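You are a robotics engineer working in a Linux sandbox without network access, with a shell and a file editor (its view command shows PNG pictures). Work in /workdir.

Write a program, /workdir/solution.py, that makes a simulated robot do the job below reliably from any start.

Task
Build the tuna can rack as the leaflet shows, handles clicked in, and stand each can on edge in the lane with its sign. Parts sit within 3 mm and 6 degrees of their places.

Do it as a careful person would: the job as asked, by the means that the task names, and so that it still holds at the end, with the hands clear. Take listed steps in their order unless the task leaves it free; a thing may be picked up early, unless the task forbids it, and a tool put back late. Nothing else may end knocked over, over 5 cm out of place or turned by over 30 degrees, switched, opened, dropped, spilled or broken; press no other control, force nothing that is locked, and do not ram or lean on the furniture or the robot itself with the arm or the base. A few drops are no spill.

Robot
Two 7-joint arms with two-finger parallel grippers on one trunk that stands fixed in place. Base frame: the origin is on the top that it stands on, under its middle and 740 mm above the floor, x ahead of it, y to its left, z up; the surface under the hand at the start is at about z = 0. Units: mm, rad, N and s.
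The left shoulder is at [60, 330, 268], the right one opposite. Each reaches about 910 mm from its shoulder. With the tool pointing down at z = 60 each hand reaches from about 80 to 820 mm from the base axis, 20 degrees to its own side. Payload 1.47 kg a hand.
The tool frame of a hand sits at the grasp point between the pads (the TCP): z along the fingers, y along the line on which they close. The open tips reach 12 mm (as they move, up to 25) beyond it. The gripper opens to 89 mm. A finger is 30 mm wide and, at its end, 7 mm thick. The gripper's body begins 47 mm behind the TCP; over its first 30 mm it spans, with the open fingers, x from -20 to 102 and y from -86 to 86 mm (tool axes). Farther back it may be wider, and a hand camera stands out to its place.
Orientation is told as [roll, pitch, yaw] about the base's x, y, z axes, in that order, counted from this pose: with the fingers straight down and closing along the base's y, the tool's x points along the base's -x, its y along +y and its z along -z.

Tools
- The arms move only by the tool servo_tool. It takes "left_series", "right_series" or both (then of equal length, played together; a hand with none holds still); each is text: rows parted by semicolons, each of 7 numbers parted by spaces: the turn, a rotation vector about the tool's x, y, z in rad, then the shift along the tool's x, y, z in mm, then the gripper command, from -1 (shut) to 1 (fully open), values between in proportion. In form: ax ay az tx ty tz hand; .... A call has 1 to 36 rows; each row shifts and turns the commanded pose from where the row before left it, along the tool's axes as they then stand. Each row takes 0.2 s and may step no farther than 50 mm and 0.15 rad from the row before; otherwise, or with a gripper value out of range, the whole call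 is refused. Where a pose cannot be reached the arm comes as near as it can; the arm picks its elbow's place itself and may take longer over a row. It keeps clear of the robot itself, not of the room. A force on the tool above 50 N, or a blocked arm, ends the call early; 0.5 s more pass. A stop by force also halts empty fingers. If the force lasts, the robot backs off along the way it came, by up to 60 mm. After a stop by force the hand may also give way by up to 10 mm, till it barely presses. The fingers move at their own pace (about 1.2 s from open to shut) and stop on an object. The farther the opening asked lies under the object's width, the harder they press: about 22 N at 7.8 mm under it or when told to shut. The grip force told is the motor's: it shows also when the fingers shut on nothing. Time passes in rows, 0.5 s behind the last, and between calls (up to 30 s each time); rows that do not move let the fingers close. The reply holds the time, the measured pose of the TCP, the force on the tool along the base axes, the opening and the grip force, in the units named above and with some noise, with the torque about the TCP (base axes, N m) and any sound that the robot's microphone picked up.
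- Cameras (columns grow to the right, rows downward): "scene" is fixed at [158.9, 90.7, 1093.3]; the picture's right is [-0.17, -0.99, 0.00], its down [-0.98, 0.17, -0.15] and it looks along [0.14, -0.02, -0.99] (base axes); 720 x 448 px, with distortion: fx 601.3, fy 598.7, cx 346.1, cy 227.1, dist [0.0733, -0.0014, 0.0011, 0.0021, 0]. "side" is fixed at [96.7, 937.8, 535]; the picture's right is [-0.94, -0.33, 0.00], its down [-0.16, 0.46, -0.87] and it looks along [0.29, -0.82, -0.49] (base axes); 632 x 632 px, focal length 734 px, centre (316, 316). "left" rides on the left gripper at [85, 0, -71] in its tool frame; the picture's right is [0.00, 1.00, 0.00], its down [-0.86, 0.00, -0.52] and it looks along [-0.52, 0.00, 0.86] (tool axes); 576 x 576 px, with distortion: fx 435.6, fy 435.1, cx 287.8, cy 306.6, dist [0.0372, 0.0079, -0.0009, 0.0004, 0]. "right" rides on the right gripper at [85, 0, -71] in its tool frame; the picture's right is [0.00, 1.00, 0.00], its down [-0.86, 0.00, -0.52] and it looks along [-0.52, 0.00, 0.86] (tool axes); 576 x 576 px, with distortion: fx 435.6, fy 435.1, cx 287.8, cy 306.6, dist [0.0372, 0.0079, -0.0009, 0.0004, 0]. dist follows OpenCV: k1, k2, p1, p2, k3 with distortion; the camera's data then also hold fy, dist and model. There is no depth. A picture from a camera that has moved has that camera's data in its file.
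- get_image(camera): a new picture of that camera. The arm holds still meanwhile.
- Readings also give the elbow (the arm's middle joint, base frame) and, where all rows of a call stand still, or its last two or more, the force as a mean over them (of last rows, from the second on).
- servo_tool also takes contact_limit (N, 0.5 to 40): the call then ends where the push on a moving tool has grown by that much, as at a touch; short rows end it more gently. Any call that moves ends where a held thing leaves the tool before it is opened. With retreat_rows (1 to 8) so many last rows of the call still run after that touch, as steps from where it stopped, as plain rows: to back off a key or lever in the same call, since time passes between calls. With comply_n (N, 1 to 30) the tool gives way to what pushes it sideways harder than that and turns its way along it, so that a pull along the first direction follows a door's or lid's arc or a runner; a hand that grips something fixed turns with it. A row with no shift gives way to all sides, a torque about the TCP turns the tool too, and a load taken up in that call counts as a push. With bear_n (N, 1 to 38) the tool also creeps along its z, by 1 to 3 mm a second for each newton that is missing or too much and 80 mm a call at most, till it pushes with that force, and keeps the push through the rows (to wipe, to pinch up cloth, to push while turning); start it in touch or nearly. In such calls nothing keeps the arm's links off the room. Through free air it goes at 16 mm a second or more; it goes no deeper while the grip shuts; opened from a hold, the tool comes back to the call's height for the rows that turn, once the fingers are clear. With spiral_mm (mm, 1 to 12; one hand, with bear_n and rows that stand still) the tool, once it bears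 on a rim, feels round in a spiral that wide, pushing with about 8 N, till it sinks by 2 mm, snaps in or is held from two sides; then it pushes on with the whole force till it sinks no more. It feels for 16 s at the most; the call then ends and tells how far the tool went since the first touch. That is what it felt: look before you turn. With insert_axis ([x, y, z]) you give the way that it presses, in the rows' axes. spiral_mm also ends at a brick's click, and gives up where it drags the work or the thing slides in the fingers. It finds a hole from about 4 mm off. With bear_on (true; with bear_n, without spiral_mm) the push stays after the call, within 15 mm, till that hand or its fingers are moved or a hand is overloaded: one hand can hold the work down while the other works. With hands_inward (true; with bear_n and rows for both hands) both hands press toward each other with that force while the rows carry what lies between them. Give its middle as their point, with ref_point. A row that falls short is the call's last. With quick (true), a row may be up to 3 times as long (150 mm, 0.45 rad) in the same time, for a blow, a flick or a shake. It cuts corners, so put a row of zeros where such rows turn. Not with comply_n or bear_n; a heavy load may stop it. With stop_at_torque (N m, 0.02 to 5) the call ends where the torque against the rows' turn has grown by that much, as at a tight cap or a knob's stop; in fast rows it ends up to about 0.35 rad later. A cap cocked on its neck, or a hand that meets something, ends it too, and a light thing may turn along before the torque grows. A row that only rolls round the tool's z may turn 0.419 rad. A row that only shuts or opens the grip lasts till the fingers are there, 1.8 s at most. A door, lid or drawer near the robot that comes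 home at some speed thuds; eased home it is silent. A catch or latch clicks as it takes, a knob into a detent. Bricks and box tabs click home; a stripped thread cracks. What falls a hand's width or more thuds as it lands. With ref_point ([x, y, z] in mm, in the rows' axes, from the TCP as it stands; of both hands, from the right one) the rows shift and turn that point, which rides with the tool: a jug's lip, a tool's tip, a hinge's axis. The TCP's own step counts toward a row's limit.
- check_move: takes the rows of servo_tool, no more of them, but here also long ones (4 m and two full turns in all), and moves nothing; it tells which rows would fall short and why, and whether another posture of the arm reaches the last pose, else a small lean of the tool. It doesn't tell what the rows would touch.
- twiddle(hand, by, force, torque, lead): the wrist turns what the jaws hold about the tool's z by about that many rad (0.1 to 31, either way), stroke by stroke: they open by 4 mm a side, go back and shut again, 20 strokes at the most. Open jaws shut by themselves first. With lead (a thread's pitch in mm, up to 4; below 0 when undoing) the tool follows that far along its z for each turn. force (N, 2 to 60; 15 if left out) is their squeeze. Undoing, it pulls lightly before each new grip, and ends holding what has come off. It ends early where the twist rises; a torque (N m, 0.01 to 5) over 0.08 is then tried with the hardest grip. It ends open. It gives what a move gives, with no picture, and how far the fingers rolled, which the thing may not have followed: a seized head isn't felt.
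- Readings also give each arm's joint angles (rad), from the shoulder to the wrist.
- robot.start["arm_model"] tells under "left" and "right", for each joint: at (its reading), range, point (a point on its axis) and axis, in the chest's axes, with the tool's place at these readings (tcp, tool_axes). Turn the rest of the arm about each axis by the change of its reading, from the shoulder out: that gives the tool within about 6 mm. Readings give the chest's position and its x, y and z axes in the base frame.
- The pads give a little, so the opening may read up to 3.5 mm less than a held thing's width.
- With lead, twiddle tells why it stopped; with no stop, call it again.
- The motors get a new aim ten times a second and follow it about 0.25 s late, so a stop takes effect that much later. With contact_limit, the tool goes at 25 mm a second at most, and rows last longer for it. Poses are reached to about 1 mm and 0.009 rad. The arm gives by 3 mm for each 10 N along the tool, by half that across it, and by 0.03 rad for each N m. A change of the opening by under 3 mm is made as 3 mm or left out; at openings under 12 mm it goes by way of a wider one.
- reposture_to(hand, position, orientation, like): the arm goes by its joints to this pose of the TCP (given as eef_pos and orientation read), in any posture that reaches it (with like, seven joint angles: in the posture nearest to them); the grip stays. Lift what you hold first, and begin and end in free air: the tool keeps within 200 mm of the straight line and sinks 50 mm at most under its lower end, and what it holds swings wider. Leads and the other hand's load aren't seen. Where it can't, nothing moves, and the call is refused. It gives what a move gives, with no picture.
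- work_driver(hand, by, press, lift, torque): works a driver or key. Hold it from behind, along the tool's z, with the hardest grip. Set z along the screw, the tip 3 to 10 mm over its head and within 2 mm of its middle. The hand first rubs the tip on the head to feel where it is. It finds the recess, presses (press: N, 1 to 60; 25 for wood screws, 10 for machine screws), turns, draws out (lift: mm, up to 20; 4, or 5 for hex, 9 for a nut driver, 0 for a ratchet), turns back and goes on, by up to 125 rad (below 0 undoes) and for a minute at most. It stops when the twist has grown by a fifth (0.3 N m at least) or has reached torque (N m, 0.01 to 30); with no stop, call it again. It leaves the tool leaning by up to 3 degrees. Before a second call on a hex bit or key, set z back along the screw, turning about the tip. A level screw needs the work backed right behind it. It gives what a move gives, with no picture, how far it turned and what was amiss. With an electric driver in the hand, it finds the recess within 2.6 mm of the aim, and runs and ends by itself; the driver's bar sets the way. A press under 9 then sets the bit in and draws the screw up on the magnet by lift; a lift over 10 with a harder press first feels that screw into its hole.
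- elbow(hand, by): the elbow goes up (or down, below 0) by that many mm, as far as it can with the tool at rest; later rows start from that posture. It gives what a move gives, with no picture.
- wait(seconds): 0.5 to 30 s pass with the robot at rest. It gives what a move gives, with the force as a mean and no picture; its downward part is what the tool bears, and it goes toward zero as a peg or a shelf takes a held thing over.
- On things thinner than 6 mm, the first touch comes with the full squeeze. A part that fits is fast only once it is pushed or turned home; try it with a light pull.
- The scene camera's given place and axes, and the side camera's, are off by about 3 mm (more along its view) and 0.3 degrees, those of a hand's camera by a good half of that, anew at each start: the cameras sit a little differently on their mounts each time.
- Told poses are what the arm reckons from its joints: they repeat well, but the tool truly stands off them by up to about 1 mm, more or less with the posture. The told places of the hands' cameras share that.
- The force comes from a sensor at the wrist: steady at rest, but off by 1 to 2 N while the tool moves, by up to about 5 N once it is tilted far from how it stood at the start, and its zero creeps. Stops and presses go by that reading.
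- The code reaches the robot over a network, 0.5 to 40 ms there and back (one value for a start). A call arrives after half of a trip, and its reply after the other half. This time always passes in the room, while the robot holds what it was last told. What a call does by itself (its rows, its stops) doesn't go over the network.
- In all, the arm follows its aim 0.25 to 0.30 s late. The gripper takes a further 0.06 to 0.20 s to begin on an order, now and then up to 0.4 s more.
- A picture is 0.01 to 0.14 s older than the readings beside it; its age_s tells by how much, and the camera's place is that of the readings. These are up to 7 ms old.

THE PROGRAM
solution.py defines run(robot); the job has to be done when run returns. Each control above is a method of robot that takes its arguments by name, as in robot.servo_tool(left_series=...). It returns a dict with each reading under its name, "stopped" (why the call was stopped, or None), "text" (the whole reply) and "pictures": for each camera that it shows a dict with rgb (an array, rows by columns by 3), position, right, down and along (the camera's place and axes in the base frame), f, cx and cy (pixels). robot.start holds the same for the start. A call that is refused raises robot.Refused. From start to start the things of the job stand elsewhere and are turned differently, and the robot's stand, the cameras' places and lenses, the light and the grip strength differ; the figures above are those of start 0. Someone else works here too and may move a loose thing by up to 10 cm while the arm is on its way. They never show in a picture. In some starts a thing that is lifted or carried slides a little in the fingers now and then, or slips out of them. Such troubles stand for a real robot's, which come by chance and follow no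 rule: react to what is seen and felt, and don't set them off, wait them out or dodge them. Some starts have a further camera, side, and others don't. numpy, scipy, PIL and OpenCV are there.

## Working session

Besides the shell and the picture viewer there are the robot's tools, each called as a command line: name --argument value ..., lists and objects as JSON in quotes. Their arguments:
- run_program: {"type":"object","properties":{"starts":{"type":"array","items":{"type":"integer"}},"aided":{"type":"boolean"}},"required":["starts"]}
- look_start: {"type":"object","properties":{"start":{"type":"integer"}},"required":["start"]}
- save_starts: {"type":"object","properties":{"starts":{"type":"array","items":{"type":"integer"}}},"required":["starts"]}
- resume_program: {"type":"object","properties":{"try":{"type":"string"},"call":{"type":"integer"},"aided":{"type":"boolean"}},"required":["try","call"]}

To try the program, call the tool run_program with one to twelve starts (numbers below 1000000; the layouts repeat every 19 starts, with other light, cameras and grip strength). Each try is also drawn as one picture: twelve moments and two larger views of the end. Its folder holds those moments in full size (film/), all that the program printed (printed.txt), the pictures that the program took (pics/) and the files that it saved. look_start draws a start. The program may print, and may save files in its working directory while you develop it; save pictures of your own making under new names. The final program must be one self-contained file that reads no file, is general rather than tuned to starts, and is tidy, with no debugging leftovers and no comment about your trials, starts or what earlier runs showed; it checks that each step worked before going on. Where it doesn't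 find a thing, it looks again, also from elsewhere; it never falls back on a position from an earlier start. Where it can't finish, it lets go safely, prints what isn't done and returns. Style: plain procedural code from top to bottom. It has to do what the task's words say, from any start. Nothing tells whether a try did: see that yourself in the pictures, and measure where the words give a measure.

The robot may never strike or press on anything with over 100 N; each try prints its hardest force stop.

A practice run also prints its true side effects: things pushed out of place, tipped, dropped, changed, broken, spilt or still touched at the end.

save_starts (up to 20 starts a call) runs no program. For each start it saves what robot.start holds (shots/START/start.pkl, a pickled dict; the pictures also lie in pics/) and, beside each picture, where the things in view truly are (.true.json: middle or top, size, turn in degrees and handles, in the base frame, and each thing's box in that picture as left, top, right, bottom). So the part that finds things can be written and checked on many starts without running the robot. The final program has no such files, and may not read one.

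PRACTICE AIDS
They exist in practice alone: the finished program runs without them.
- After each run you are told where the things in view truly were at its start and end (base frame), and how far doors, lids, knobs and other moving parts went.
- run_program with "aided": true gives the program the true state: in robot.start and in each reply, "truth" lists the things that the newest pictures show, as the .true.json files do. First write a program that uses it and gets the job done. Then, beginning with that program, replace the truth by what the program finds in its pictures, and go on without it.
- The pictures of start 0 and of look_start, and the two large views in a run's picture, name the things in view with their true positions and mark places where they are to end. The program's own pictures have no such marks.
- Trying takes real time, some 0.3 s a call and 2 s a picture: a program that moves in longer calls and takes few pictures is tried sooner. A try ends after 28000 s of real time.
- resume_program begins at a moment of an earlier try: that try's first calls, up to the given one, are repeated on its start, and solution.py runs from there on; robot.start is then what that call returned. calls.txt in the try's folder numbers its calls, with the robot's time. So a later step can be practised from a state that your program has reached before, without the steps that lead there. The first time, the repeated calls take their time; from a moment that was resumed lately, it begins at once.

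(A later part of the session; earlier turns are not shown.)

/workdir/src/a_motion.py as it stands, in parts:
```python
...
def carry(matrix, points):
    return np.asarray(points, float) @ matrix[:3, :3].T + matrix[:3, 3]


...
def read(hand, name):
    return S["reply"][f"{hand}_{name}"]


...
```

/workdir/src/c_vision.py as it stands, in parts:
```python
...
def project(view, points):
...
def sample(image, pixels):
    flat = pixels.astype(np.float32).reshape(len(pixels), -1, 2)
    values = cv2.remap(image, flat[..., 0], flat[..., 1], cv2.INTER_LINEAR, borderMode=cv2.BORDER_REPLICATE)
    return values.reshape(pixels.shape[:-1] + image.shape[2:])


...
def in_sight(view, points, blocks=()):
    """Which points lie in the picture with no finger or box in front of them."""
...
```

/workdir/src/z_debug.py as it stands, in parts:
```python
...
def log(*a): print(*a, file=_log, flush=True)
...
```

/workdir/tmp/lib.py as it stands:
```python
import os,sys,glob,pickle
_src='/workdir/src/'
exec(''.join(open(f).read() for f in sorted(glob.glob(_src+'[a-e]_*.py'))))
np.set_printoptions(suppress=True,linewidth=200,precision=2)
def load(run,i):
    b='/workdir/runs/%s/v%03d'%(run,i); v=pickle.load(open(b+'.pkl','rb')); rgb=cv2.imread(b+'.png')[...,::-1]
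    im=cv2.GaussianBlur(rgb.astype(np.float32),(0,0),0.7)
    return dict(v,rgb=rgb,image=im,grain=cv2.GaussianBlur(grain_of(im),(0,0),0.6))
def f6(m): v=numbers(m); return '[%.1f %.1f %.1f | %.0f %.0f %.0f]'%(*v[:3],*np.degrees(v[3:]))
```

View /workdir/tmp/m.png

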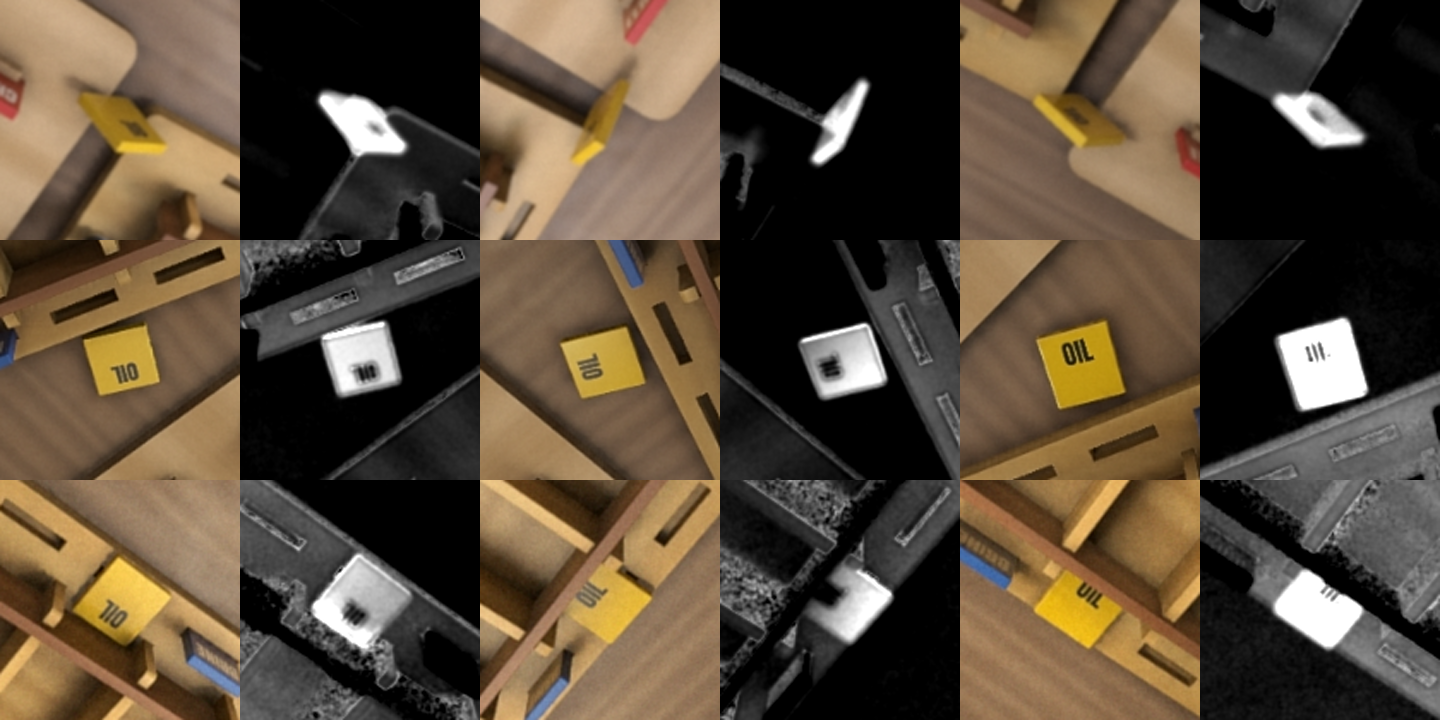

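```bash
cd /workdir; cat > tmp/t21.py <<'E'
exec(open('/workdir/tmp/lib.py').read())
import re
def raw(rgb):
    r,g,b=np.moveaxis(rgb+8.,-1,0); return (g-b)/(g+b)*3-0.4-np.maximum(r/g-1.35,0)*3
for d in sorted(glob.glob('/workdir/runs/029_*'))+sorted(glob.glob('/workdir/runs/024_*')):
    run=d.split('/')[-1]; L=open(d+'/log.txt').read(); out=[]
    for side in ('right','left'):
        i=int(re.findall(r'look v(\d+) %s'%side,L)[1]); v=load(run,i); st=pickle.load(open(d+'/state0.pkl','rb'))[0]
        X,Y=np.mgrid[-120:120:3,-100:100:3]; P=carry(st['base'],np.c_[X.ravel(),Y.ravel(),0*X.ravel()]); P=P[in_sight(v,P)]
        out.append(np.percentile(raw(sample(v['image'],project(v,P))),[50,90]))
    ids=[int(x) for x in re.findall(r'look v(\d+) right pick sign',L)][:2]
    for i in ids:
        a=raw(load(run,i)['image']); out.append(np.sort(a.ravel())[[-300,-2500]])
    print(run,*out)
for run,p,ids in (('030_start104',(246,14,26),(62,63,64)),('030_start105',(295,164,3),(100,101,102)),('030_start107',(214,149,17),(109,110,111))):
    print(run,*[np.percentile(raw(sample(v['image'],project(v,p+np.mgrid[-8:9:2,-8:9:2,0:1].reshape(3,-1).T))),[30,80]) for v in (load(run,i) for i in ids)])
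E
python3 tmp/t21.py
```

```text
029_start100 [0.17 0.3 ] [0.17 0.33] [1.08 0.79] [1.39 1.14]
029_start101 [0.17 0.26] [0.19 0.3 ] [1.1  0.86] [1.42 1.17]
029_start102 [0.32 0.41] [0.31 0.45] [1.25 0.79] [1.57 1.32]
029_start103 [0.32 0.42] [0.27 0.39] [1.23 0.96] [1.55 1.31]
029_start104 [0.16 0.27] [0.15 0.29] [1.06 0.79] [1.23 1.03]
029_start105 [0.34 0.41] [0.33 0.42] [1.21 1.01] [1.6  1.24]
029_start106 [0.31 0.41] [0.25 0.39] [1.18 0.84] [1.59 1.1 ]
029_start107 [0.35 0.47] [0.32 0.45] [1.2  0.91] [1.5  1.29]
029_start108 [0.27 0.42] [0.28 0.41] [1.37 1.01] [1.64 1.32]
029_start109 [0.24 0.35] [0.23 0.37] [1.12 0.81] [1.45 1.13]
029_start110 [0.3 0.4] [0.3  0.43] [1.18 0.84] [1.49 1.06]
029_start111 [0.35 0.42] [0.35 0.43] [1.11 0.79] [1.36 1.01]
024_start57 [0.3 0.4] [0.25 0.37] [1.36 0.9 ] [1.33 0.94]
024_start58 [0.33 0.45] [0.33 0.45] [1.27 0.96] [1.57 1.33]
024_start59 [0.38 0.43] [0.29 0.4 ] [1.12 0.78] [1.47 1.16]
024_start60 [0.29 0.36] [0.27 0.38] [1.16 0.96] [1.49 1.19]
024_start61 [0.32 0.41] [0.27 0.37] [1.17 0.92] [1.47 1.25]
024_start62 [0.3  0.39] [0.3  0.41] [1.2  0.94] [1.45 1.19]
024_start63 [0.34 0.42] [0.32 0.42] [1.23 0.99] [1.54 1.33]
024_start64 [0.28 0.37] [0.23 0.38]
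024_start65 [0.27 0.38] [0.24 0.37] [1.15 0.87] [1.41 1.19]
024_start66 [0.4  0.47] [0.37 0.47] [1.13 0.79] [1.51 1.15]
024_start67 [0.29 0.41] [0.27 0.41] [1.26 0.96] [1.74 1.27]
024_start68 [0.35 0.43] [0.33 0.42] [1.26 0.97] [1.48 1.17]
030_start104 [1.05 1.23] [0.56 1.05] [0.76 1.04]
030_start105 [0.65 0.94] [0.57 0.88] [1.19 1.75]
030_start107 [0.63 0.78] [0.32 0.84] [1.27 1.75]
```

```bash
cd /workdir && ls && wc -l src/*.py && cat mk.sh && cat tmp/ed.py
```

```text
__pycache__
dev.py
ex1.py
ex2.py
ex3.py
ex4.py
fitlib.py
keep
kin.py
lib0.py
lib1.py
mk.sh
mont.py
pics
runs
shots
solution.py
src
start0
tmp
vis.py
  226 src/a_motion.py
  140 src/b_shapes.py
  178 src/c_vision.py
   42 src/collect.py
  213 src/d_search.py
  616 src/e_job.py
   30 src/ex10.py
   26 src/ex11.py
   13 src/ex12.py
   11 src/ex13.py
   21 src/ex14.py
   51 src/ex5.py
   38 src/ex6.py
   28 src/ex7.py
   34 src/ex8.py
   22 src/ex9.py
  113 src/z_debug.py
 1802 total
cd /workdir/src; cat [a-e]_*.py z_debug.py $1 > ../solution.py; python3 -m py_compile ../solution.py
def sub(f,a,b,n=1):
    s=open(f).read(); assert s.count(a)>=1,(f,a); assert n!=1 or s.count(a)==1,(f,a,s.count(a)); open(f,'w').write(s.replace(a,b))
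def swap(f,a,b,new):
    s=open(f).read(); i=s.index(a); j=s.index(b,i+1) if b else len(s); open(f,'w').write(s[:i]+new+s[j:])
A,B,C,D,E,Z=('/workdir/src/'+n+'.py' for n in ('a_motion','b_shapes','c_vision','d_search','e_job','z_debug'))
```

```bash
cd /workdir && cat src/a_*.py src/b_*.py
```

```text
"""Builds the tuna can rack from its leaflet and stands the cans in their lanes.

Poses are 4 x 4 matrices in mm. A hand's frame is its tool frame with z turned
up, so its camera rides on its -x side. A part's frame lies in the middle of its
underside, x along it, y through it; the base's lies in the middle of its top.
"""
import cv2
import numpy as np
from numpy.linalg import inv, norm
from scipy import fft
from scipy.optimize import least_squares
from scipy.spatial.transform import Rotation

S = {}
TOOL = np.diag([-1.0, 1.0, -1.0, 1.0])
SIDE = {"left": 1, "right": -1}
OTHER = {"left": "right", "right": "left"}
OPEN = 89.0
TRAVEL_Z = 170.0


class GiveUp(Exception):
    """A step could not be done."""


class OutOfReach(GiveUp):
    """An arm cannot get to a pose."""


class Lost(Exception):
    """A hand no longer has its part."""


# ---------------------------------------------------------------- poses

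def pose(x=0.0, y=0.0, z=0.0, roll=0.0, pitch=0.0, yaw=0.0):
    matrix = np.eye(4)
    matrix[:3, :3] = Rotation.from_euler("xyz", [roll, pitch, yaw]).as_matrix()
    matrix[:3, 3] = x, y, z
    return matrix


def numbers(matrix):
    return np.r_[matrix[:3, 3], Rotation.from_matrix(matrix[:3, :3]).as_euler("xyz")]


def level(matrix, z=None):
    x, y, height, _, _, yaw = numbers(matrix)
    return pose(x, y, height if z is None else z, yaw=yaw)


def carry(matrix, points):
    return np.asarray(points, float) @ matrix[:3, :3].T + matrix[:3, 3]


def between(start, goal, share):
    change = inv(start) @ goal
    change[:3, :3] = (Rotation.from_matrix(change[:3, :3]) ** share).as_matrix()
    change[:3, 3] *= share
    return start @ change


def apart(one, other):
    return norm(one[:2, 3] - other[:2, 3])


QUARTER = np.pi / 2
HALF_TURN = pose(yaw=np.pi)
EITHER_WAY = (pose(), HALF_TURN)


# ---------------------------------------------------------------- arms

def read(hand, name):
    return S["reply"][f"{hand}_{name}"]


def where(hand):
    return pose(*read(hand, "eef_pos"), *read(hand, "orientation"))


def hear(reply):
    """Keep a reply, and notice a click or a load that has gone."""
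    S["reply"] = reply
    S["clicked"] |= "snap" in reply.get("heard", "")
    for hand, thickness in S["load"].items():
        if read(hand, "gripper_width") < thickness - 4:
            raise Lost(hand)


def rows_to(hand, goal, step=45.0, rest=0):
    """The rows that lead straight to a pose and rest there, as a call's argument."""
    change = inv(S["aim"][hand]) @ goal
    turn = Rotation.from_matrix(change[:3, :3]).as_rotvec()
    count = int(np.clip(np.ceil(max(norm(change[:3, 3]) / step, norm(turn) / 0.14)), 1, 36 - rest))
    flip = np.diag(TOOL)[:3]
    rows = [np.r_[flip * turn, flip * Rotation.from_rotvec(-turn * i / count).apply(change[:3, 3])] / count
            for i in range(count)] + [np.zeros(6)] * rest
    return {f"{hand}_series": "; ".join(" ".join(f"{value:.6f}" for value in [*row, S["grip"][hand]]) for row in rows)}


def falls_short(reply):
    return "short by" in reply["text"]


def move(hand, goal=None, width=None, step=45.0, rest=0, **options):
    """Servo straight to a pose. True if the hand got there without a stop."""
    start = S["aim"][hand]
    goal = start if goal is None else goal
    if width is not None:
        S["grip"][hand] = width / (OPEN / 2) - 1
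    hear(S["robot"].servo_tool(**rows_to(hand, goal, step, rest), **options))
    if falls_short(S["reply"]):
        S["aim"][hand] = where(hand)
    elif S["reply"]["stopped"]:
        way = goal[:3, 3] - start[:3, 3]
        reached = between(start, goal, (where(hand) - start)[:3, 3] @ way / max(way @ way, 1.0))
        S["aim"][hand] = reached if norm((where(hand) - reached)[:3, 3]) < 1.5 else where(hand)
    else:
        S["aim"][hand] = goal
    return S["aim"][hand] is goal


def reaches(hand, goal):
    """Whether the arm could go straight on to a pose."""
    return not falls_short(S["robot"].check_move(**rows_to(hand, goal)))


def rise(hand, z):
    """Go straight up to a height, unless the hand is there already."""
    if where(hand)[2, 3] < z - 2:
        move(hand, level(S["aim"][hand], z))


def forward(hand, joints):
    """The hand's pose at these joint angles, with the joints' places and axes."""
    model = S["robot"].start["arm_model"][hand]
    chain = pose(*S["robot"].start["chest position"])
    points, axes = [], []
    for point, axis, angle in zip(np.array(model["point"]), np.array(model["axis"]), joints - model["at"]):
        points.append(carry(chain, point))
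        axes.append(chain[:3, :3] @ axis)
        link = np.eye(4)
        link[:3, :3] = Rotation.from_rotvec(axis * angle).as_matrix()
        link[:3, 3] = point - link[:3, :3] @ point
        chain = chain @ link
    tool = pose(*model["tcp"])
    tool[:3, :3] = np.array(model["tool_axes"]).T
    return chain @ tool @ TOOL, np.array(points), np.array(axes)


def solve_joints(hand, goal, joints, fixed):
    """Joint angles for a pose, one joint kept as given, and their room to the limits."""
    joints = np.array(joints, float)
    free = np.arange(7) != fixed
    for _ in range(40):
        got, points, axes = forward(hand, joints)
        error = np.r_[(goal - got)[:3, 3] / 300, Rotation.from_matrix(goal[:3, :3] @ got[:3, :3].T).as_rotvec()]
        if norm(error) < 1e-3:
            break
        jacobian = np.vstack([np.cross(axes, got[:3, 3] - points).T / 300, axes.T])[:, free]
        change = np.linalg.solve(jacobian.T @ jacobian + 1e-4 * np.eye(6), jacobian.T @ error)
        joints[free] += change * min(1.0, 0.4 / np.abs(change).max())
    joints[6] = (joints[6] + np.pi) % (2 * np.pi) - np.pi
    low, high = np.array(S["robot"].start["arm_model"][hand]["range"]).T
    room = np.minimum(joints - low, high - joints) - [0, 0, 0, 0, 0, 0, 0.15]
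    return joints, room.min() if norm(error) < 1e-3 else -1.0


def shoulder(hand):
    return np.array(S["robot"].start["arm_model"][hand]["point"][0][:2])


def bearing(hand, place):
    """The direction from the arm's shoulder to a pose."""
    x, y = place[:2, 3] - shoulder(hand)
    return np.arctan2(y, x)


def reposture(hand, goal, joints):
    """Go to a pose by the joints, in shorter legs where the arm finds no way. True if the hand got there."""
    start, done = np.array(read(hand, "joint angles")), 0.0
    while done < 1:
        for leg in (1, 0.5, 0.33, 0.2, 0.12, 0.08, 0.04):
            share = min(done + leg, 1)
            via = start + (joints - start) * share
            place = goal if share == 1 else forward(hand, via)[0]
            x, y, z, *angles = map(float, numbers(place))
            try:
                hear(S["robot"].reposture_to(hand=hand, position=[x, y, z], orientation=angles, like=via.tolist()))
                break
            except S["robot"].Refused:
                pass
        else:
            return False
        if S["reply"]["stopped"]:
            S["aim"][hand] = where(hand)
            raise OutOfReach(f"something is in the {hand} arm's way")
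        S["aim"][hand], done = place, share
    return True


def travel(hand, goals, z):
    """Go to a height over whichever of these poses suits the arm best and is in its reach, and return that pose.

    Close to its shoulder the arm needs its wrist turned over; with a load it avoids changing that.
    """
    choices = []
    for goal in goals:
        swing = -SIDE[hand] * bearing(hand, goal)
        for seed, fixed in (([swing, -0.3, 0, 2.5, 0, 1, 0], 2), ([swing + 0.9, -0.4, -0.9, 2.7, 2.6, -0.7, 0], 4)):
            joints, room = solve_joints(hand, goal, seed, fixed)
            way = np.abs(joints - read(hand, "joint angles"))
            flips = way[4] > 1.5
            cost = way.max() + 0.2 * way.sum() + 20 * max(0.25 - room, 0)
            cost += 10 * (flips if hand in S["load"] else fixed == 4)
            if room > 0.06:
                choices.append((cost, goal, joints, fixed, TRAVEL_Z + 30 * flips))
    for _, goal, joints, fixed, height in sorted(choices, key=lambda choice: choice[0]):
        rise(hand, height)
        if any(reposture(hand, over, solve_joints(hand, over, joints, fixed)[0])
               for over in (level(goal, max(z, height)), level(goal, 150))):
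            move(hand, level(goal, z), rest=2)
            if goal[2, 3] > z - 5 or reaches(hand, goal):
                return goal
    raise OutOfReach(f"the {hand} arm cannot get to {goals[0][:3, 3].round()}")


# ---------------------------------------------------------------- shapes
# A shape is a table of edge points. A row holds the point, the edge's direction, the normals of the two
# faces that meet there, a radius (for the outline of something round, whose axis the point lies on)
# and whether the second face looks to the darker side (1), to the lighter (-1) or to either (0).

UP = (0.0, 0.0, 1.0)
NONE = (0.0, 0.0, 0.0)


def edge(start, end, first=NONE, second=NONE, radius=0.0, dark=0):
    start, way = np.array(start, float), np.subtract(end, start)
    length = norm(way)
    count = max(3, int(length / 4)) if length > 4 else 1
    rim = min(0.5, 1.5 / length)
    return [[*(start + share * way), *(way / length), *first, *second, radius, dark]
            for share in np.linspace(rim, 1 - rim, count)]


def opening(corners, dark=1):
    """The rim of an opening in the base's top, corners counter-clockwise."""
    rows = []
    for (x0, y0), (x1, y1) in zip(corners, np.roll(corners, -1, 0)):
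        inward = np.array([y0 - y1, x1 - x0, 0]) / np.hypot(x1 - x0, y1 - y0)
        rows += edge((x0, y0, 0), (x1, y1, 0), UP, inward, dark=dark)
    return rows


def oblong(x, y, length, width):
    return [(x + a * length / 2, y + b * width / 2) for a, b in ((-1, -1), (1, -1), (1, 1), (-1, 1))]


def arc(x, y, radius, first, last, count):
    angles = np.radians(np.linspace(first, last, count))
    return list(zip(x + radius * np.cos(angles), y + radius * np.sin(angles)))


def base_shape():
    rows = opening(oblong(0, 0, 250, 208)[::-1], dark=0)
    for x in PANEL_X:
        rows += opening(oblong(x, MIDDLE_Y, 7, 173))
    for x in LANE_X.values():
        rows += opening(oblong(x, SIGN_Y, 35, 7))
    for x in HANDLE_X:
        for y in (MIDDLE_Y - 35, MIDDLE_Y + 35):
            rows += opening(arc(x, y, 4.6, 0, 337.5, 16))
    return np.array(rows)


def plate_shape(half):
    """A 6 mm plate from the +x half of its outline, going round from the underside to the top."""
    corners = np.array(half + [(-x, z) for x, z in half[::-1]], float)
    ways = np.roll(corners, -1, 0) - corners
    normals = np.c_[ways[:, 1], 0 * ways[:, 0], -ways[:, 0]] / norm(ways, axis=1)[:, None]
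    rows = []
    for i, ((x, z), (dx, dz)) in enumerate(zip(corners, ways)):
        if np.hypot(dx, dz) > 4:
            for y in (-3, 3):
                rows += edge((x, y, z), (x + dx, y, z + dz), normals[i], (0, y / 3, 0))
        if np.cross(normals[i], normals[i - 1])[1] > 0 and z > 0:
            rows += edge((x, -3, z), (x, 3, z), normals[i], normals[i - 1]) * 2
    return np.array(rows)


def handle_shape():
    half = [(35, HANDLE_FOOT)] + arc(35 - HANDLE_BEND, HANDLE_BAR - HANDLE_BEND, HANDLE_BEND, 0, 90, 7)
    line = half + [(-x, z) for x, z in half[::-1]]
    rows = []
    for side in (-1, 1):
        for (x0, z0), (x1, z1) in zip(line, line[1:]):
            rows += edge((x0, 0, z0), (x1, 0, z1), radius=side * HANDLE_TUBE, dark=1)
        for end in (-1, 1):
            x, z = end * (35 - HANDLE_BEND), HANDLE_BAR - HANDLE_BEND
            rows += edge((x, -1, z), (x, 1, z), (end, 0, 1), radius=side * (HANDLE_BEND + HANDLE_TUBE), dark=1) * 4
        ring = arc(35 * side, 0, HANDLE_TUBE, 0, 360, 37)
        for (x0, y0), (x1, y1) in zip(ring, ring[1:]):
            outward = np.array([y1 - y0, x0 - x1, 0]) / np.hypot(x1 - x0, y1 - y0)
            rows += edge((x0, y0, HANDLE_FOOT), (x1, y1, HANDLE_FOOT), outward, outward, dark=-1)
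    return np.array(rows)


def can_shape():
    rows = [row for side in (-1, 1) for row in edge((0, -15, 33), (0, 15, 33), radius=side * 32.5) * 3]
    ring = arc(0, 33, 32.7, 0, 360, 55)
    for (x0, z0), (x1, z1) in zip(ring, ring[1:]):
        outward = np.array([x0 + x1, 0, z0 + z1 - 66]) / 65.4
        for y in (-CAN_LABEL, CAN_LABEL):
            rows += edge((x0, y, z0), (x1, y, z1), outward, outward)
    return np.array(rows)


MIDDLE_Y, SIGN_Y = 12.0, -90.0
PANEL_X = (-82.5, -27.5, 27.5, 82.5)
HANDLE_X = (-111.0, 111.0)
LANE_X = {"blue": -55.0, "yellow": 0.0, "red": 55.0}
HANDLE_FOOT, HANDLE_BAR, HANDLE_BEND, HANDLE_TUBE = 14.0, 51.0, 11.0, 5.9
CAN_LABEL = 16.0
BASE_TOP, TRAY_TOP = 14.0, 10.0

SHAPE = {
    "base": base_shape(),
    "panel": plate_shape([(86, 0)] + arc(83, 37, 3, 0, 90, 4) + [
        (79.5, 40), (78, 38.5), (78, 24), (71, 24), (71, 38.5), (69.5, 40)]),
    "rail": plate_shape([(24, 0), (24, 14), (31, 14), (31, 0), (79, 0), (79, 14), (86, 14), (86, 0),
                         (95, 0), (95, 34)]),
    "sign": plate_shape([(17, 0), (17, 36)]),
    "handle": handle_shape(),
    "can": can_shape(),
}
SIZE = {"base": (250, 208, -14), "panel": (172, 6, 40), "rail": (190, 6, 34), "sign": (34, 6, 36),
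        "handle": (83, 13, HANDLE_BAR + HANDLE_TUBE), "can": (66, 38, 66)}


def block(kind, place, margin=1.2):
    """The box round a part, as its middle's pose and its half sizes."""
    return place @ pose(z=SIZE[kind][2] / 2), np.abs(SIZE[kind]) / 2 + margin


def shifted(shape, place):
    moved = shape.copy()
    moved[:, :12] = (shape[:, :12].reshape(-1, 3) @ place[:3, :3].T).reshape(-1, 12)
    moved[:, :3] += place[:3, 3]
    return moved


def model(parts):
    """The edges and boxes of some parts, given as kind and pose, that make one thing."""
    blocks = [block(kind, place) for kind, place in parts]
    tables = []
    for i, (kind, place) in enumerate(parts):
        table = shifted(SHAPE[kind], place)
        for middle, half in blocks[:i] + blocks[i + 1:]:
            table = table[(np.abs(carry(inv(middle), table[:, :3])) > half).any(1)]
        tables.append(table)
    return np.vstack(tables), blocks


def alone(kind):
    return model([(kind, pose())])
```

```bash
cd /workdir && cat src/c_*.py src/d_*.py
```

```text
# ---------------------------------------------------------------- seeing

def grain_of(image):
    """Across which direction the picture changes at each pixel, as cosine and sine of twice its angle."""
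    field = ((cv2.Sobel(image, -1, 1, 0, ksize=1) + 1j * cv2.Sobel(image, -1, 0, 1, ksize=1)) ** 2).sum(2)
    field /= np.abs(field) + 250
    return np.dstack([field.real, field.imag]).astype(np.float32)


def make_view(hand, picture, at, width):
    """A picture with its camera's pose and the boxes round the fingers that show in it."""
    camera = pose(*picture["position"])
    axes = np.array([picture["right"], picture["down"], picture["along"]], float).T
    camera[:3, :3] = Rotation.from_matrix(axes).as_matrix()
    tip = np.interp(width, [0, 46, 70, 89], [25.5, 24, 19.5, 13])
    fingers = []
    for side in (-1, 1):
        fingers.append((at @ pose(0, side * (width / 2 + 8), 35 - tip), np.array([16.5, 9, 36.5])))
        fingers.append((at @ pose(0, side * (width / 2 + 46), 66 - tip), np.array([22, 44, 37])))
    image = cv2.GaussianBlur(picture["rgb"].astype(np.float32), (0, 0), 0.7)
    return dict(picture, image=image, grain=cv2.GaussianBlur(grain_of(image), (0, 0), 0.6), hand=at,
                told=camera, camera=camera @ S["mount"][hand], blocks=fingers)


def look(hand):
    picture = S["robot"].get_image(camera=hand)["pictures"][hand]
    return make_view(hand, picture, where(hand), read(hand, "gripper_width"))


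def past(view, kind, place):
    """The view without what a part hides."""
    return dict(view, blocks=[*view["blocks"], block(kind, place)])


def project(view, points):
    local = carry(inv(view["camera"]), points)
    x, y = np.moveaxis(local[..., :2] / np.maximum(local[..., 2:], 1), -1, 0)
    k1, k2, p1, p2, k3 = view.get("dist", np.zeros(5))
    r2 = np.minimum(x * x + y * y, 3)
    swell = 1 + r2 * (k1 + r2 * (k2 + r2 * k3))
    return np.stack([view["cx"] + view["f"] * (x * swell + 2 * p1 * x * y + p2 * (r2 + 2 * x * x)),
                     view["cy"] + view.get("fy", view["f"]) * (y * swell + 2 * p2 * x * y + p1 * (r2 + 2 * y * y))], -1)


def sample(image, pixels):
    flat = pixels.astype(np.float32).reshape(len(pixels), -1, 2)
    values = cv2.remap(image, flat[..., 0], flat[..., 1], cv2.INTER_LINEAR, borderMode=cv2.BORDER_REPLICATE)
    return values.reshape(pixels.shape[:-1] + image.shape[2:])


def unit(vectors):
    return vectors / (norm(vectors, axis=-1, keepdims=True) + 1e-9)


def dot(one, other):
    return (one * other).sum(-1)


def in_sight(view, points, blocks=()):
    """Which points lie in the picture with no finger or box in front of them."""
    pixels = project(view, points)
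    seen = ((pixels > 4) & (pixels < np.array(view["image"].shape[1::-1]) - 5)).all(-1)
    for i, (middle, half) in enumerate([*view["blocks"], *blocks]):
        start = carry(inv(middle), points)
        ray = carry(inv(middle), view["camera"][:3, 3]) - start + 1e-9
        low, high = (-half - start) / ray, (half - start) / ray
        enters, leaves = np.minimum(low, high).max(-1), np.maximum(low, high).min(-1)
        seen &= (enters > leaves) | ((leaves if i < len(view["blocks"]) else enters) < 0)
    return seen


def visible_edges(view, thing, place):
    """The edge points of a thing that show: place, direction and darker side in its own frame."""
    table, blocks = thing
    points, ways, radius = table[:, :3], table[:, 3:6], table[:, 12:13]
    eye = carry(inv(place), view["camera"][:3, 3])
    ray = eye - points
    ray -= ways * dot(ray, ways)[:, None]
    lean = np.clip(radius / norm(ray, axis=1, keepdims=True), -1, 1)
    offset = radius * (np.sqrt(1 - lean ** 2) * np.cross(ways, unit(ray)) + lean * unit(ray))
    points = points + offset
    faces = dot(table[:, 6:12].reshape(-1, 2, 3), unit(ray)[:, None])
    smooth = np.abs(dot(table[:, 6:9], table[:, 9:12]) - 0.87) < 0.1
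    shows = np.where(smooth, faces.prod(1) < 0, faces.max(1) > 0.15)
    outline = (np.abs(dot(unit(eye - points), ways)) < 0.9) & (dot(unit(offset), table[:, 6:9]) > -0.01)
    shows = np.where(radius[:, 0] == 0, shows, outline)
    shows &= in_sight(view, carry(place, points), [(place @ middle, half) for middle, half in blocks])
    darker = (table[:, 9:12] - unit(offset)) * table[:, 13:]
    return points[shows], ways[shows], darker[shows]


def find_edges(view, thing, place, reach):
    """Look across each edge for the picture's own edge, so many pixels to either side."""
    points, ways, darker = visible_edges(view, thing, place)
    if len(points) == 0:
        return points, np.zeros((0, 2)), np.zeros((0, 2)), np.zeros(0)
    pixels = project(view, carry(place, points))
    along = unit(project(view, carry(place, points + 0.1 * ways)) - pixels)
    across = along[:, ::-1] * [-1, 1]
    sign = np.sign(dot(project(view, carry(place, points + 0.1 * darker)) - pixels, across))
    marks = steps(reach + 1, 0.5)
    line = pixels[:, None] + marks[:, None] * across[:, None]
    profile = sum(sample(view["image"], line + shift * along[:, None]) for shift in (-1, 0, 1)) / 3
    slope = profile[:, 2:] - profile[:, :-2]
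    slope = np.where(sign[:, None] == 0, norm(slope, axis=2) / 1.5, -sign[:, None] * slope[..., :2].mean(2))
    before, peak, after = slope[:, :-2], slope[:, 1:-1], slope[:, 2:]
    merit = np.sqrt(np.maximum(peak, 0)) * (peak >= before) * (peak >= after) * np.exp(-(marks[2:-2] / reach) ** 2)
    best = np.arange(len(points)), merit.argmax(1)
    offset = marks[2:-2][best[1]] + 0.25 * ((before - after) / np.minimum(before - 2 * peak + after, -1e-3))[best]
    strength = np.where(merit[best] > 0, peak[best], 0)
    return points, pixels + offset.clip(-reach, reach)[:, None] * across, across, strength ** 2 / (strength ** 2 + 16)


def comb(views, thing, guess, **ranges):
    """Of a grid of small changes to a guess, the pose whose edges match the pictures best, and how well."""
    axes = [ranges.get(name, [0.0]) for name in ("x", "y", "z", "roll", "pitch", "yaw")]
    changes = np.stack(np.meshgrid(*axes), -1).reshape(-1, 6)
    turns = Rotation.from_euler("xyz", changes[:, 3:]).as_matrix().transpose(0, 2, 1)
    total, count = np.zeros(len(changes)), 10
    for view in views:
        points, ways, _ = visible_edges(view, thing, guess)
        if len(points):
            along = unit(project(view, carry(guess, points + 0.1 * ways)) - project(view, carry(guess, points)))
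            wanted = np.c_[along[:, 1] ** 2 - along[:, 0] ** 2, -2 * along[:, 0] * along[:, 1]]
            pixels = project(view, carry(guess, points @ turns + changes[:, None, :3]))
            total += dot(sample(view["grain"], pixels), wanted).sum(1)
            count += len(points)
    return guess @ pose(*changes[total.argmax()]), total.max() / count


def steps(reach, step):
    return np.arange(-reach, reach + step / 2, step)


def fit(views, thing, guess, freedom, reaches=(10, 6, 4, 2.5, 2.5)):
    """The pose near a guess at which a thing's edges meet the pictures', and the share that do.

    freedom is how far the guess may be off along and about the thing's own axes.
    """
    change, prior, share = np.zeros(6), 1 / np.square(freedom), 0.0
    nudges = np.diag([0.01, 0.01, 0.01, 1e-4, 1e-4, 1e-4])
    for reach in reaches:
        found = [find_edges(view, thing, guess @ pose(*change), reach) for view in views]
        trust = np.concatenate([edges[3] for edges in found])
        if len(trust) < 12:
            return guess, 0.0

        def misses(change):
            place = guess @ pose(*change)
            return np.concatenate([dot(project(view, carry(place, points)) - pixels, across)
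                                   for view, (points, pixels, across, _) in zip(views, found)])

        miss = misses(change)
        jacobian = np.array([(misses(change + nudge) - miss) / nudge.max() for nudge in nudges])
        for _ in range(5):
            weighted = jacobian * trust / (1 + (4 * miss / reach) ** 2)
            update = -np.linalg.solve(weighted @ jacobian.T + np.diag(prior), weighted @ miss + prior * change)
            change, miss = change + update, miss + update @ jacobian
        share = np.mean(trust * np.exp(-(miss / 0.9) ** 2))
    return guess @ pose(*change), share


def mount_error(views, sightings):
    """How a hand's camera sits on its mount, from the base as seen with the hand turned about one axis.

    Also gives the base's pose and by how much the views still disagree.
    """
    def misses(values):
        mount, base = pose(*values[:6]), sightings[0] @ pose(*values[6:])
        views_apart = [numbers(inv(base) @ view["told"] @ mount @ inv(view["camera"]) @ seen)
                       / [0.3, 0.3, 0.3, 0.002, 0.002, 0.002] for view, seen in zip(views, sightings)]
        on_table = (numbers(base)[2:5] - [BASE_TOP, 0, 0]) / [0.5, 0.003, 0.003]
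        return np.r_[values[:6] / [2, 2, 3, 0.004, 0.004, 0.004], on_table, np.ravel(views_apart)]

    solved = least_squares(misses, np.zeros(12))
    return pose(*solved.x[:6]), sightings[0] @ pose(*solved.x[6:]), np.abs(solved.fun[9:]).max()


# ---------------------------------------------------------------- searching

CELL, SPAN = 2.0, 300.0
CORE = {"panel": 20.0, "rail": 17.0, "sign": 18.0, "can": 45.0, "handle": HANDLE_BAR}
STANDS_AT = {"panel": 10.0, "rail": 10.0, "sign": 10.0, "can": 10.0, "handle": 11.5}


def tint(rgb, colour):
    """How much of a colour there is in these pixels, from about 0 to 1."""
    red, green, blue = np.moveaxis(rgb + 8.0, -1, 0)
    if colour == "blue":
        amount = (blue - red) / (blue + red) * 3
    elif colour == "red":
        amount = (red - green) / (red + green) * 4 - 0.6
    elif colour == "yellow":
        amount = (green - blue) / (green + blue) * 3 - 0.4 - np.maximum(red / green - 1.35, 0) * 3
    else:
        amount = 1.2 - red / np.median(red) * 1.2 - np.abs(red - blue) / (red + blue)
    return amount.clip(0, 1)


def colour_of(view, kind, place):
    """Which lane's colour the top of a standing sign or can has."""
    length, width, height = SIZE[kind]
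    top = [(x * length, y * width, height - 70 * x * x * (kind == "can")) for x in steps(0.3, 0.05) for y in (-0.2, 0.2)]
    pixels = sample(view["image"], project(view, carry(place, top)))
    return max(LANE_X, key=lambda colour: tint(pixels, colour).mean())


def from_above(view, image, centre, z):
    """A picture as it lies on a level plane, and where the plane shows in it."""
    steps = np.arange(-SPAN, SPAN + 1, CELL)
    points = np.stack(np.broadcast_arrays(centre[0] + steps[None], centre[1] + steps[:, None], z), -1)
    return sample(image, project(view, points)), in_sight(view, points).astype(np.float32)


def edge_layers(views, thing, centre, z):
    """For each height at which a thing has upper edges: the pictures' edge directions there, and its own."""
    table = thing[0]
    table = table[(np.maximum(table[:, 8], table[:, 11]) > 0.6) & (table[:, 12] == 0) & (np.abs(table[:, 5]) < 0.5)]
    heights = table[:, 2].round()
    layers = []
    for height in np.unique(heights):
        rows = table[heights == height]
        if len(rows) > len(table) / 8:
            flats = [from_above(view, view["image"], centre, z + height) for view in views]
            field = sum(grain_of(flat) @ [1, 1j] * cv2.erode(seen, np.ones((3, 3))) for flat, seen in flats)
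            layers.append((field, rows[:, 0] + 1j * rows[:, 1], -(rows[:, 3] + 1j * rows[:, 4]) ** 2, 2))
    return layers


def colour_layers(views, kind, colour, centre, z, roll=0.0):
    """Where all pictures have a colour at the height of a part's core, and the core's patch with a margin."""
    length, width = {"can": (56, 36), "sign": (34, 6 + 28 * abs(np.sin(roll))), "handle": (74, 10)}[kind]
    flats = [from_above(view, tint(view["image"], colour), centre, z) for view in views]
    field = np.min([np.where(seen, flat, 1) for flat, seen in flats], 0) * (sum(seen for _, seen in flats) >= 2)
    field = cv2.morphologyEx(field, cv2.MORPH_CLOSE, np.ones((9, 9) if kind == "can" else (2, 2)))
    x, y = np.mgrid[-length / 2 - 12:length / 2 + 13:CELL, -width / 2 - 12:width / 2 + 13:CELL]
    inside = (np.abs(x) <= length / 2) & (np.abs(y) <= width / 2)
    weights = np.where(inside, 1 / inside.sum(), -(0.5 if kind == "can" else 2.0) / (~inside).sum())
    return [(field + 0j, (x + 1j * y).ravel(), weights.ravel(), 0)]


def sweep(layers, centre, z, yaws, count):
    """The poses at which the layers' patterns match their fields best."""
    size = layers[0][0].shape[0]
    padded = fft.next_fast_len(size + 90)
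    spectra = [fft.fft2(field.astype(np.complex64), (padded, padded)) for field, *_ in layers]
    best, best_yaw = np.full((size, size), -np.inf, np.float32), np.zeros((size, size))
    for yaw in yaws:
        total = 0
        for spectrum, (_, points, weights, order) in zip(spectra, layers):
            cells = points * np.exp(1j * yaw) / CELL
            kernel = np.zeros((padded, padded), np.complex64)
            np.add.at(kernel, (cells.imag.round().astype(int), cells.real.round().astype(int)),
                      weights * np.exp(1j * order * yaw))
            total = total + spectrum * fft.fft2(kernel).conj()
        score = fft.ifft2(total).real[:size, :size]
        best_yaw[score > best] = yaw
        best = np.maximum(best, score)
    rows, columns = np.nonzero((best == cv2.dilate(best, np.ones((7, 7)))) & (best > 0.3 * best.max()))
    return [pose(centre[0] - SPAN + CELL * columns[i], centre[1] - SPAN + CELL * rows[i], z,
                 yaw=best_yaw[rows[i], columns[i]]) for i in np.argsort(-best[rows, columns])[:count]]


def sight(views, kind, guess, reach):
    """A standing part's pose from each view, searched for so far about a guess, with the share of edges met."""
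    thing = alone(kind)
    if kind == "can":
        turns = np.radians(range(0, 180, 10) if reach > 10 else (-5, 0, 5))
        place = max((comb(views, thing, guess @ pose(yaw=yaw), x=steps(reach, reach / 10), y=steps(reach, reach / 10))
                     for yaw in turns), key=lambda result: result[1])[0]
    else:
        place = comb(views, thing, guess, x=steps(reach, reach / 14), y=steps(3, reach / 20),
                     yaw=steps(6, 1.5) / max(SIZE[kind][0], 60))[0]
    return [fit([view], thing, place, [3, 3, 0.5, 0.002, 0.002, 0.05], (4, 2.5, 2.5)) for view in views]


def find_parts(views, kind, colour, centre):
    """The parts of a kind that stand about a spot and show in both views, surest first."""
    z = STANDS_AT[kind]
    if colour:
        layers = colour_layers(views, kind, colour, centre, z + (34 if kind == "sign" else CORE[kind]))
        guesses = sweep(layers, centre, z, np.radians(range(0, 180, 10)), 8)
    else:
        guesses = sweep(edge_layers(views, alone(kind), centre, z), centre, z, np.radians(range(0, 180, 2)), 24)
    sightings = []
    for guess in guesses:
        (one, share), (other, other_share) = sight(views, kind, guess, 20)
        if min(share, other_share) > 0.42 and apart(one, other) < 4:
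            sightings.append((share + other_share, level(between(one, other, 0.5), z)))
    found = []
    for _, place in sorted(sightings, key=lambda sighting: -sighting[0]):
        if all((np.abs((inv(place) @ other)[:2, 3]) > [SIZE[kind][0], 25]).any() for other in found):
            found.append(place)
    return found


def core(kind, place):
    return place @ pose(z=CORE[kind])


def sunk_in(kind, place, blocks, share=0.3):
    """Whether so much of a part at this pose would lie in the table or in these boxes."""
    length, _, height = SIZE[kind]
    points = carry(place, [(x * length, 0, z * height) for x in steps(0.4, 0.1) for z in (0.3, 0.6, 0.9)])
    inside = [(np.abs(carry(inv(middle), points)) < half).all(1) for middle, half in blocks]
    return np.any([points[:, 2] < 0, *inside], 0).mean() > share


def small_only(view, colour):
    """The view with the patches of a colour that are too large for a sign painted grey."""
    patches = cv2.morphologyEx((tint(view["image"], colour) > 0.45).astype(np.uint8), cv2.MORPH_CLOSE, np.ones((7, 7)))
    _, labels, boxes, _ = cv2.connectedComponentsWithStats(patches)
    large = (boxes[:, 2:4].max(1) > 70)[labels] & (labels > 0)
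    return dict(view, image=np.where(large[..., None], np.float32(128), view["image"]))


def fallen_guesses(views, kind, colour, centre):
    """Rough poses for a part that may stand, lean or lie at any height."""
    turns = {"handle": [pose(roll=roll) for roll in np.radians(range(0, 360, 15))],
             "can": [pose(yaw=yaw) for yaw in np.radians(range(0, 180, 15))],
             "sign": [pose(), pose(pitch=QUARTER)]}.get(kind, [pose(), pose(roll=np.pi)])
    guesses = []
    for roll in np.radians([0] if kind in ("can", "handle") else [0, 25, 50, 70, 90]):
        lowest = 6 if kind == "handle" else CORE[kind] * np.cos(roll) + 3 * np.sin(roll)
        for z in lowest + np.arange(0, 80 if kind == "handle" else 60, 7 if colour else 5):
            if colour:
                layers, count, pitches = colour_layers(views, kind, colour, centre, z, roll), 2, [0]
            else:
                rolled = model([(kind, pose(roll=roll) @ pose(z=-CORE[kind]))])
                layers, count, pitches = edge_layers(views, rolled, centre, z), 8, [0, -0.2, 0.2]
            yaws = np.radians(range(0, 360 if 0 < roll < 1.5 else 180, 10 if colour else 2))
            guesses += [place @ pose(roll=roll, pitch=pitch) @ turn @ pose(z=-CORE[kind])
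                        for place in sweep(layers, centre, z, yaws, count) for pitch in pitches for turn in turns]
    in_lanes = [S["base"] @ pose(x, y, 3, roll=roll, yaw=QUARTER) @ pose(z=-CORE[kind])
                for x in LANE_X.values() for y in range(-60, 90, 30) for roll in (QUARTER, -QUARTER)]
    return guesses if colour else [guess for guess in guesses + in_lanes if guess[2, 2] > -0.96]


def find_fallen(views, kind, colour, centre, blocks):
    """The poses in which a fallen part may lie about a spot, outside these boxes, surest first."""
    table, own = alone(kind)
    ends = table[np.abs(table[:, 3]) < 0.5]
    thing, turn = (np.vstack([table, ends, ends]), own), 6 / max(SIZE[kind][0], 40)
    aside = steps(6 if colour else 2, 2)
    if kind == "sign":
        views = [small_only(view, colour) for view in views]
    rough = [comb(views, thing, guess, x=steps(9 if colour else 18, 1.5), y=aside, z=aside)
             for guess in fallen_guesses(views, kind, colour, centre) if not sunk_in(kind, guess, blocks)]
    sightings = []
    for place, _ in sorted(rough, key=lambda result: -result[1])[:120]:
        place = comb(views, thing, place, x=steps(1.5, 1.5), y=steps(3, 1.5), z=steps(1.5, 1.5),
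                     roll=steps(0.15, 0.15), yaw=steps(2 * turn, turn))[0]
        freedom = [3, 3, 3, 0.1, 0.002 if kind == "can" else 0.1, 0.1]
        sightings.append(fit(views, thing, place, freedom, (5, 4, 2.5, 2.5)))
    found = []
    for place, share in sorted(sightings, key=lambda sighting: -sighting[1]):
        shown = sum(len(visible_edges(view, thing, place)[0]) for view in views)
        taken = blocks + [block(kind, other, 12) for other in found]
        if share > (0.57 if colour else 0.49) and shown > len(thing[0]) / 2 and not sunk_in(kind, place, taken):
            found.append(place)
    return found[:3]


def lettering(views, colour, place):
    """How clearly a sign at this pose shows its word in its upper half: light on blue and red, dark on yellow."""
    half, ink = (7, -1) if colour == "yellow" else (14, 1)
    x, z = np.mgrid[-14:15, 4:33].reshape(2, -1)
    terms = np.c_[ink * ((np.abs(x) < half) & (np.abs(z - 25) < 6)), x, z, np.ones(len(x))]
    total, weight = 0.0, 0.1
    for view in views:
        facing = unit(carry(inv(core("sign", place)), view["camera"][:3, 3]))[1]
        points = carry(place, np.c_[x, np.full(len(x), np.copysign(3, facing)), z])
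        seen = in_sight(view, points)
        if seen.mean() > 0.6:
            brightness = np.log(sample(view["image"], project(view, points))[:, :2].mean(1) + 10)
            total += facing ** 2 * np.linalg.lstsq(terms[seen], brightness[seen], rcond=None)[0][0]
            weight += facing ** 2
    return total / weight


def free_spot(views, centre, allowed):
    """The middle of the plainest patch of table or tray about a spot, among the spots allowed."""
    flats, seen = map(np.array, zip(*[from_above(view, view["image"], centre, 5) for view in views]))
    share = (seen / np.maximum(seen.sum(0), 1))[..., None]
    mean, square, hidden = (cv2.blur(np.float32(layer), (50, 50)) for layer in (
        (share * flats).sum(0), (share * flats ** 2).sum(0), seen.sum(0) == 0))
    spots = centre + np.stack(np.meshgrid(steps(SPAN, CELL), steps(SPAN, CELL)), -1)
    unrest = (square - mean ** 2).sum(2) + 1e5 * (hidden + ~allowed(spots))
    return spots.reshape(-1, 2)[unrest.argmin()]
```

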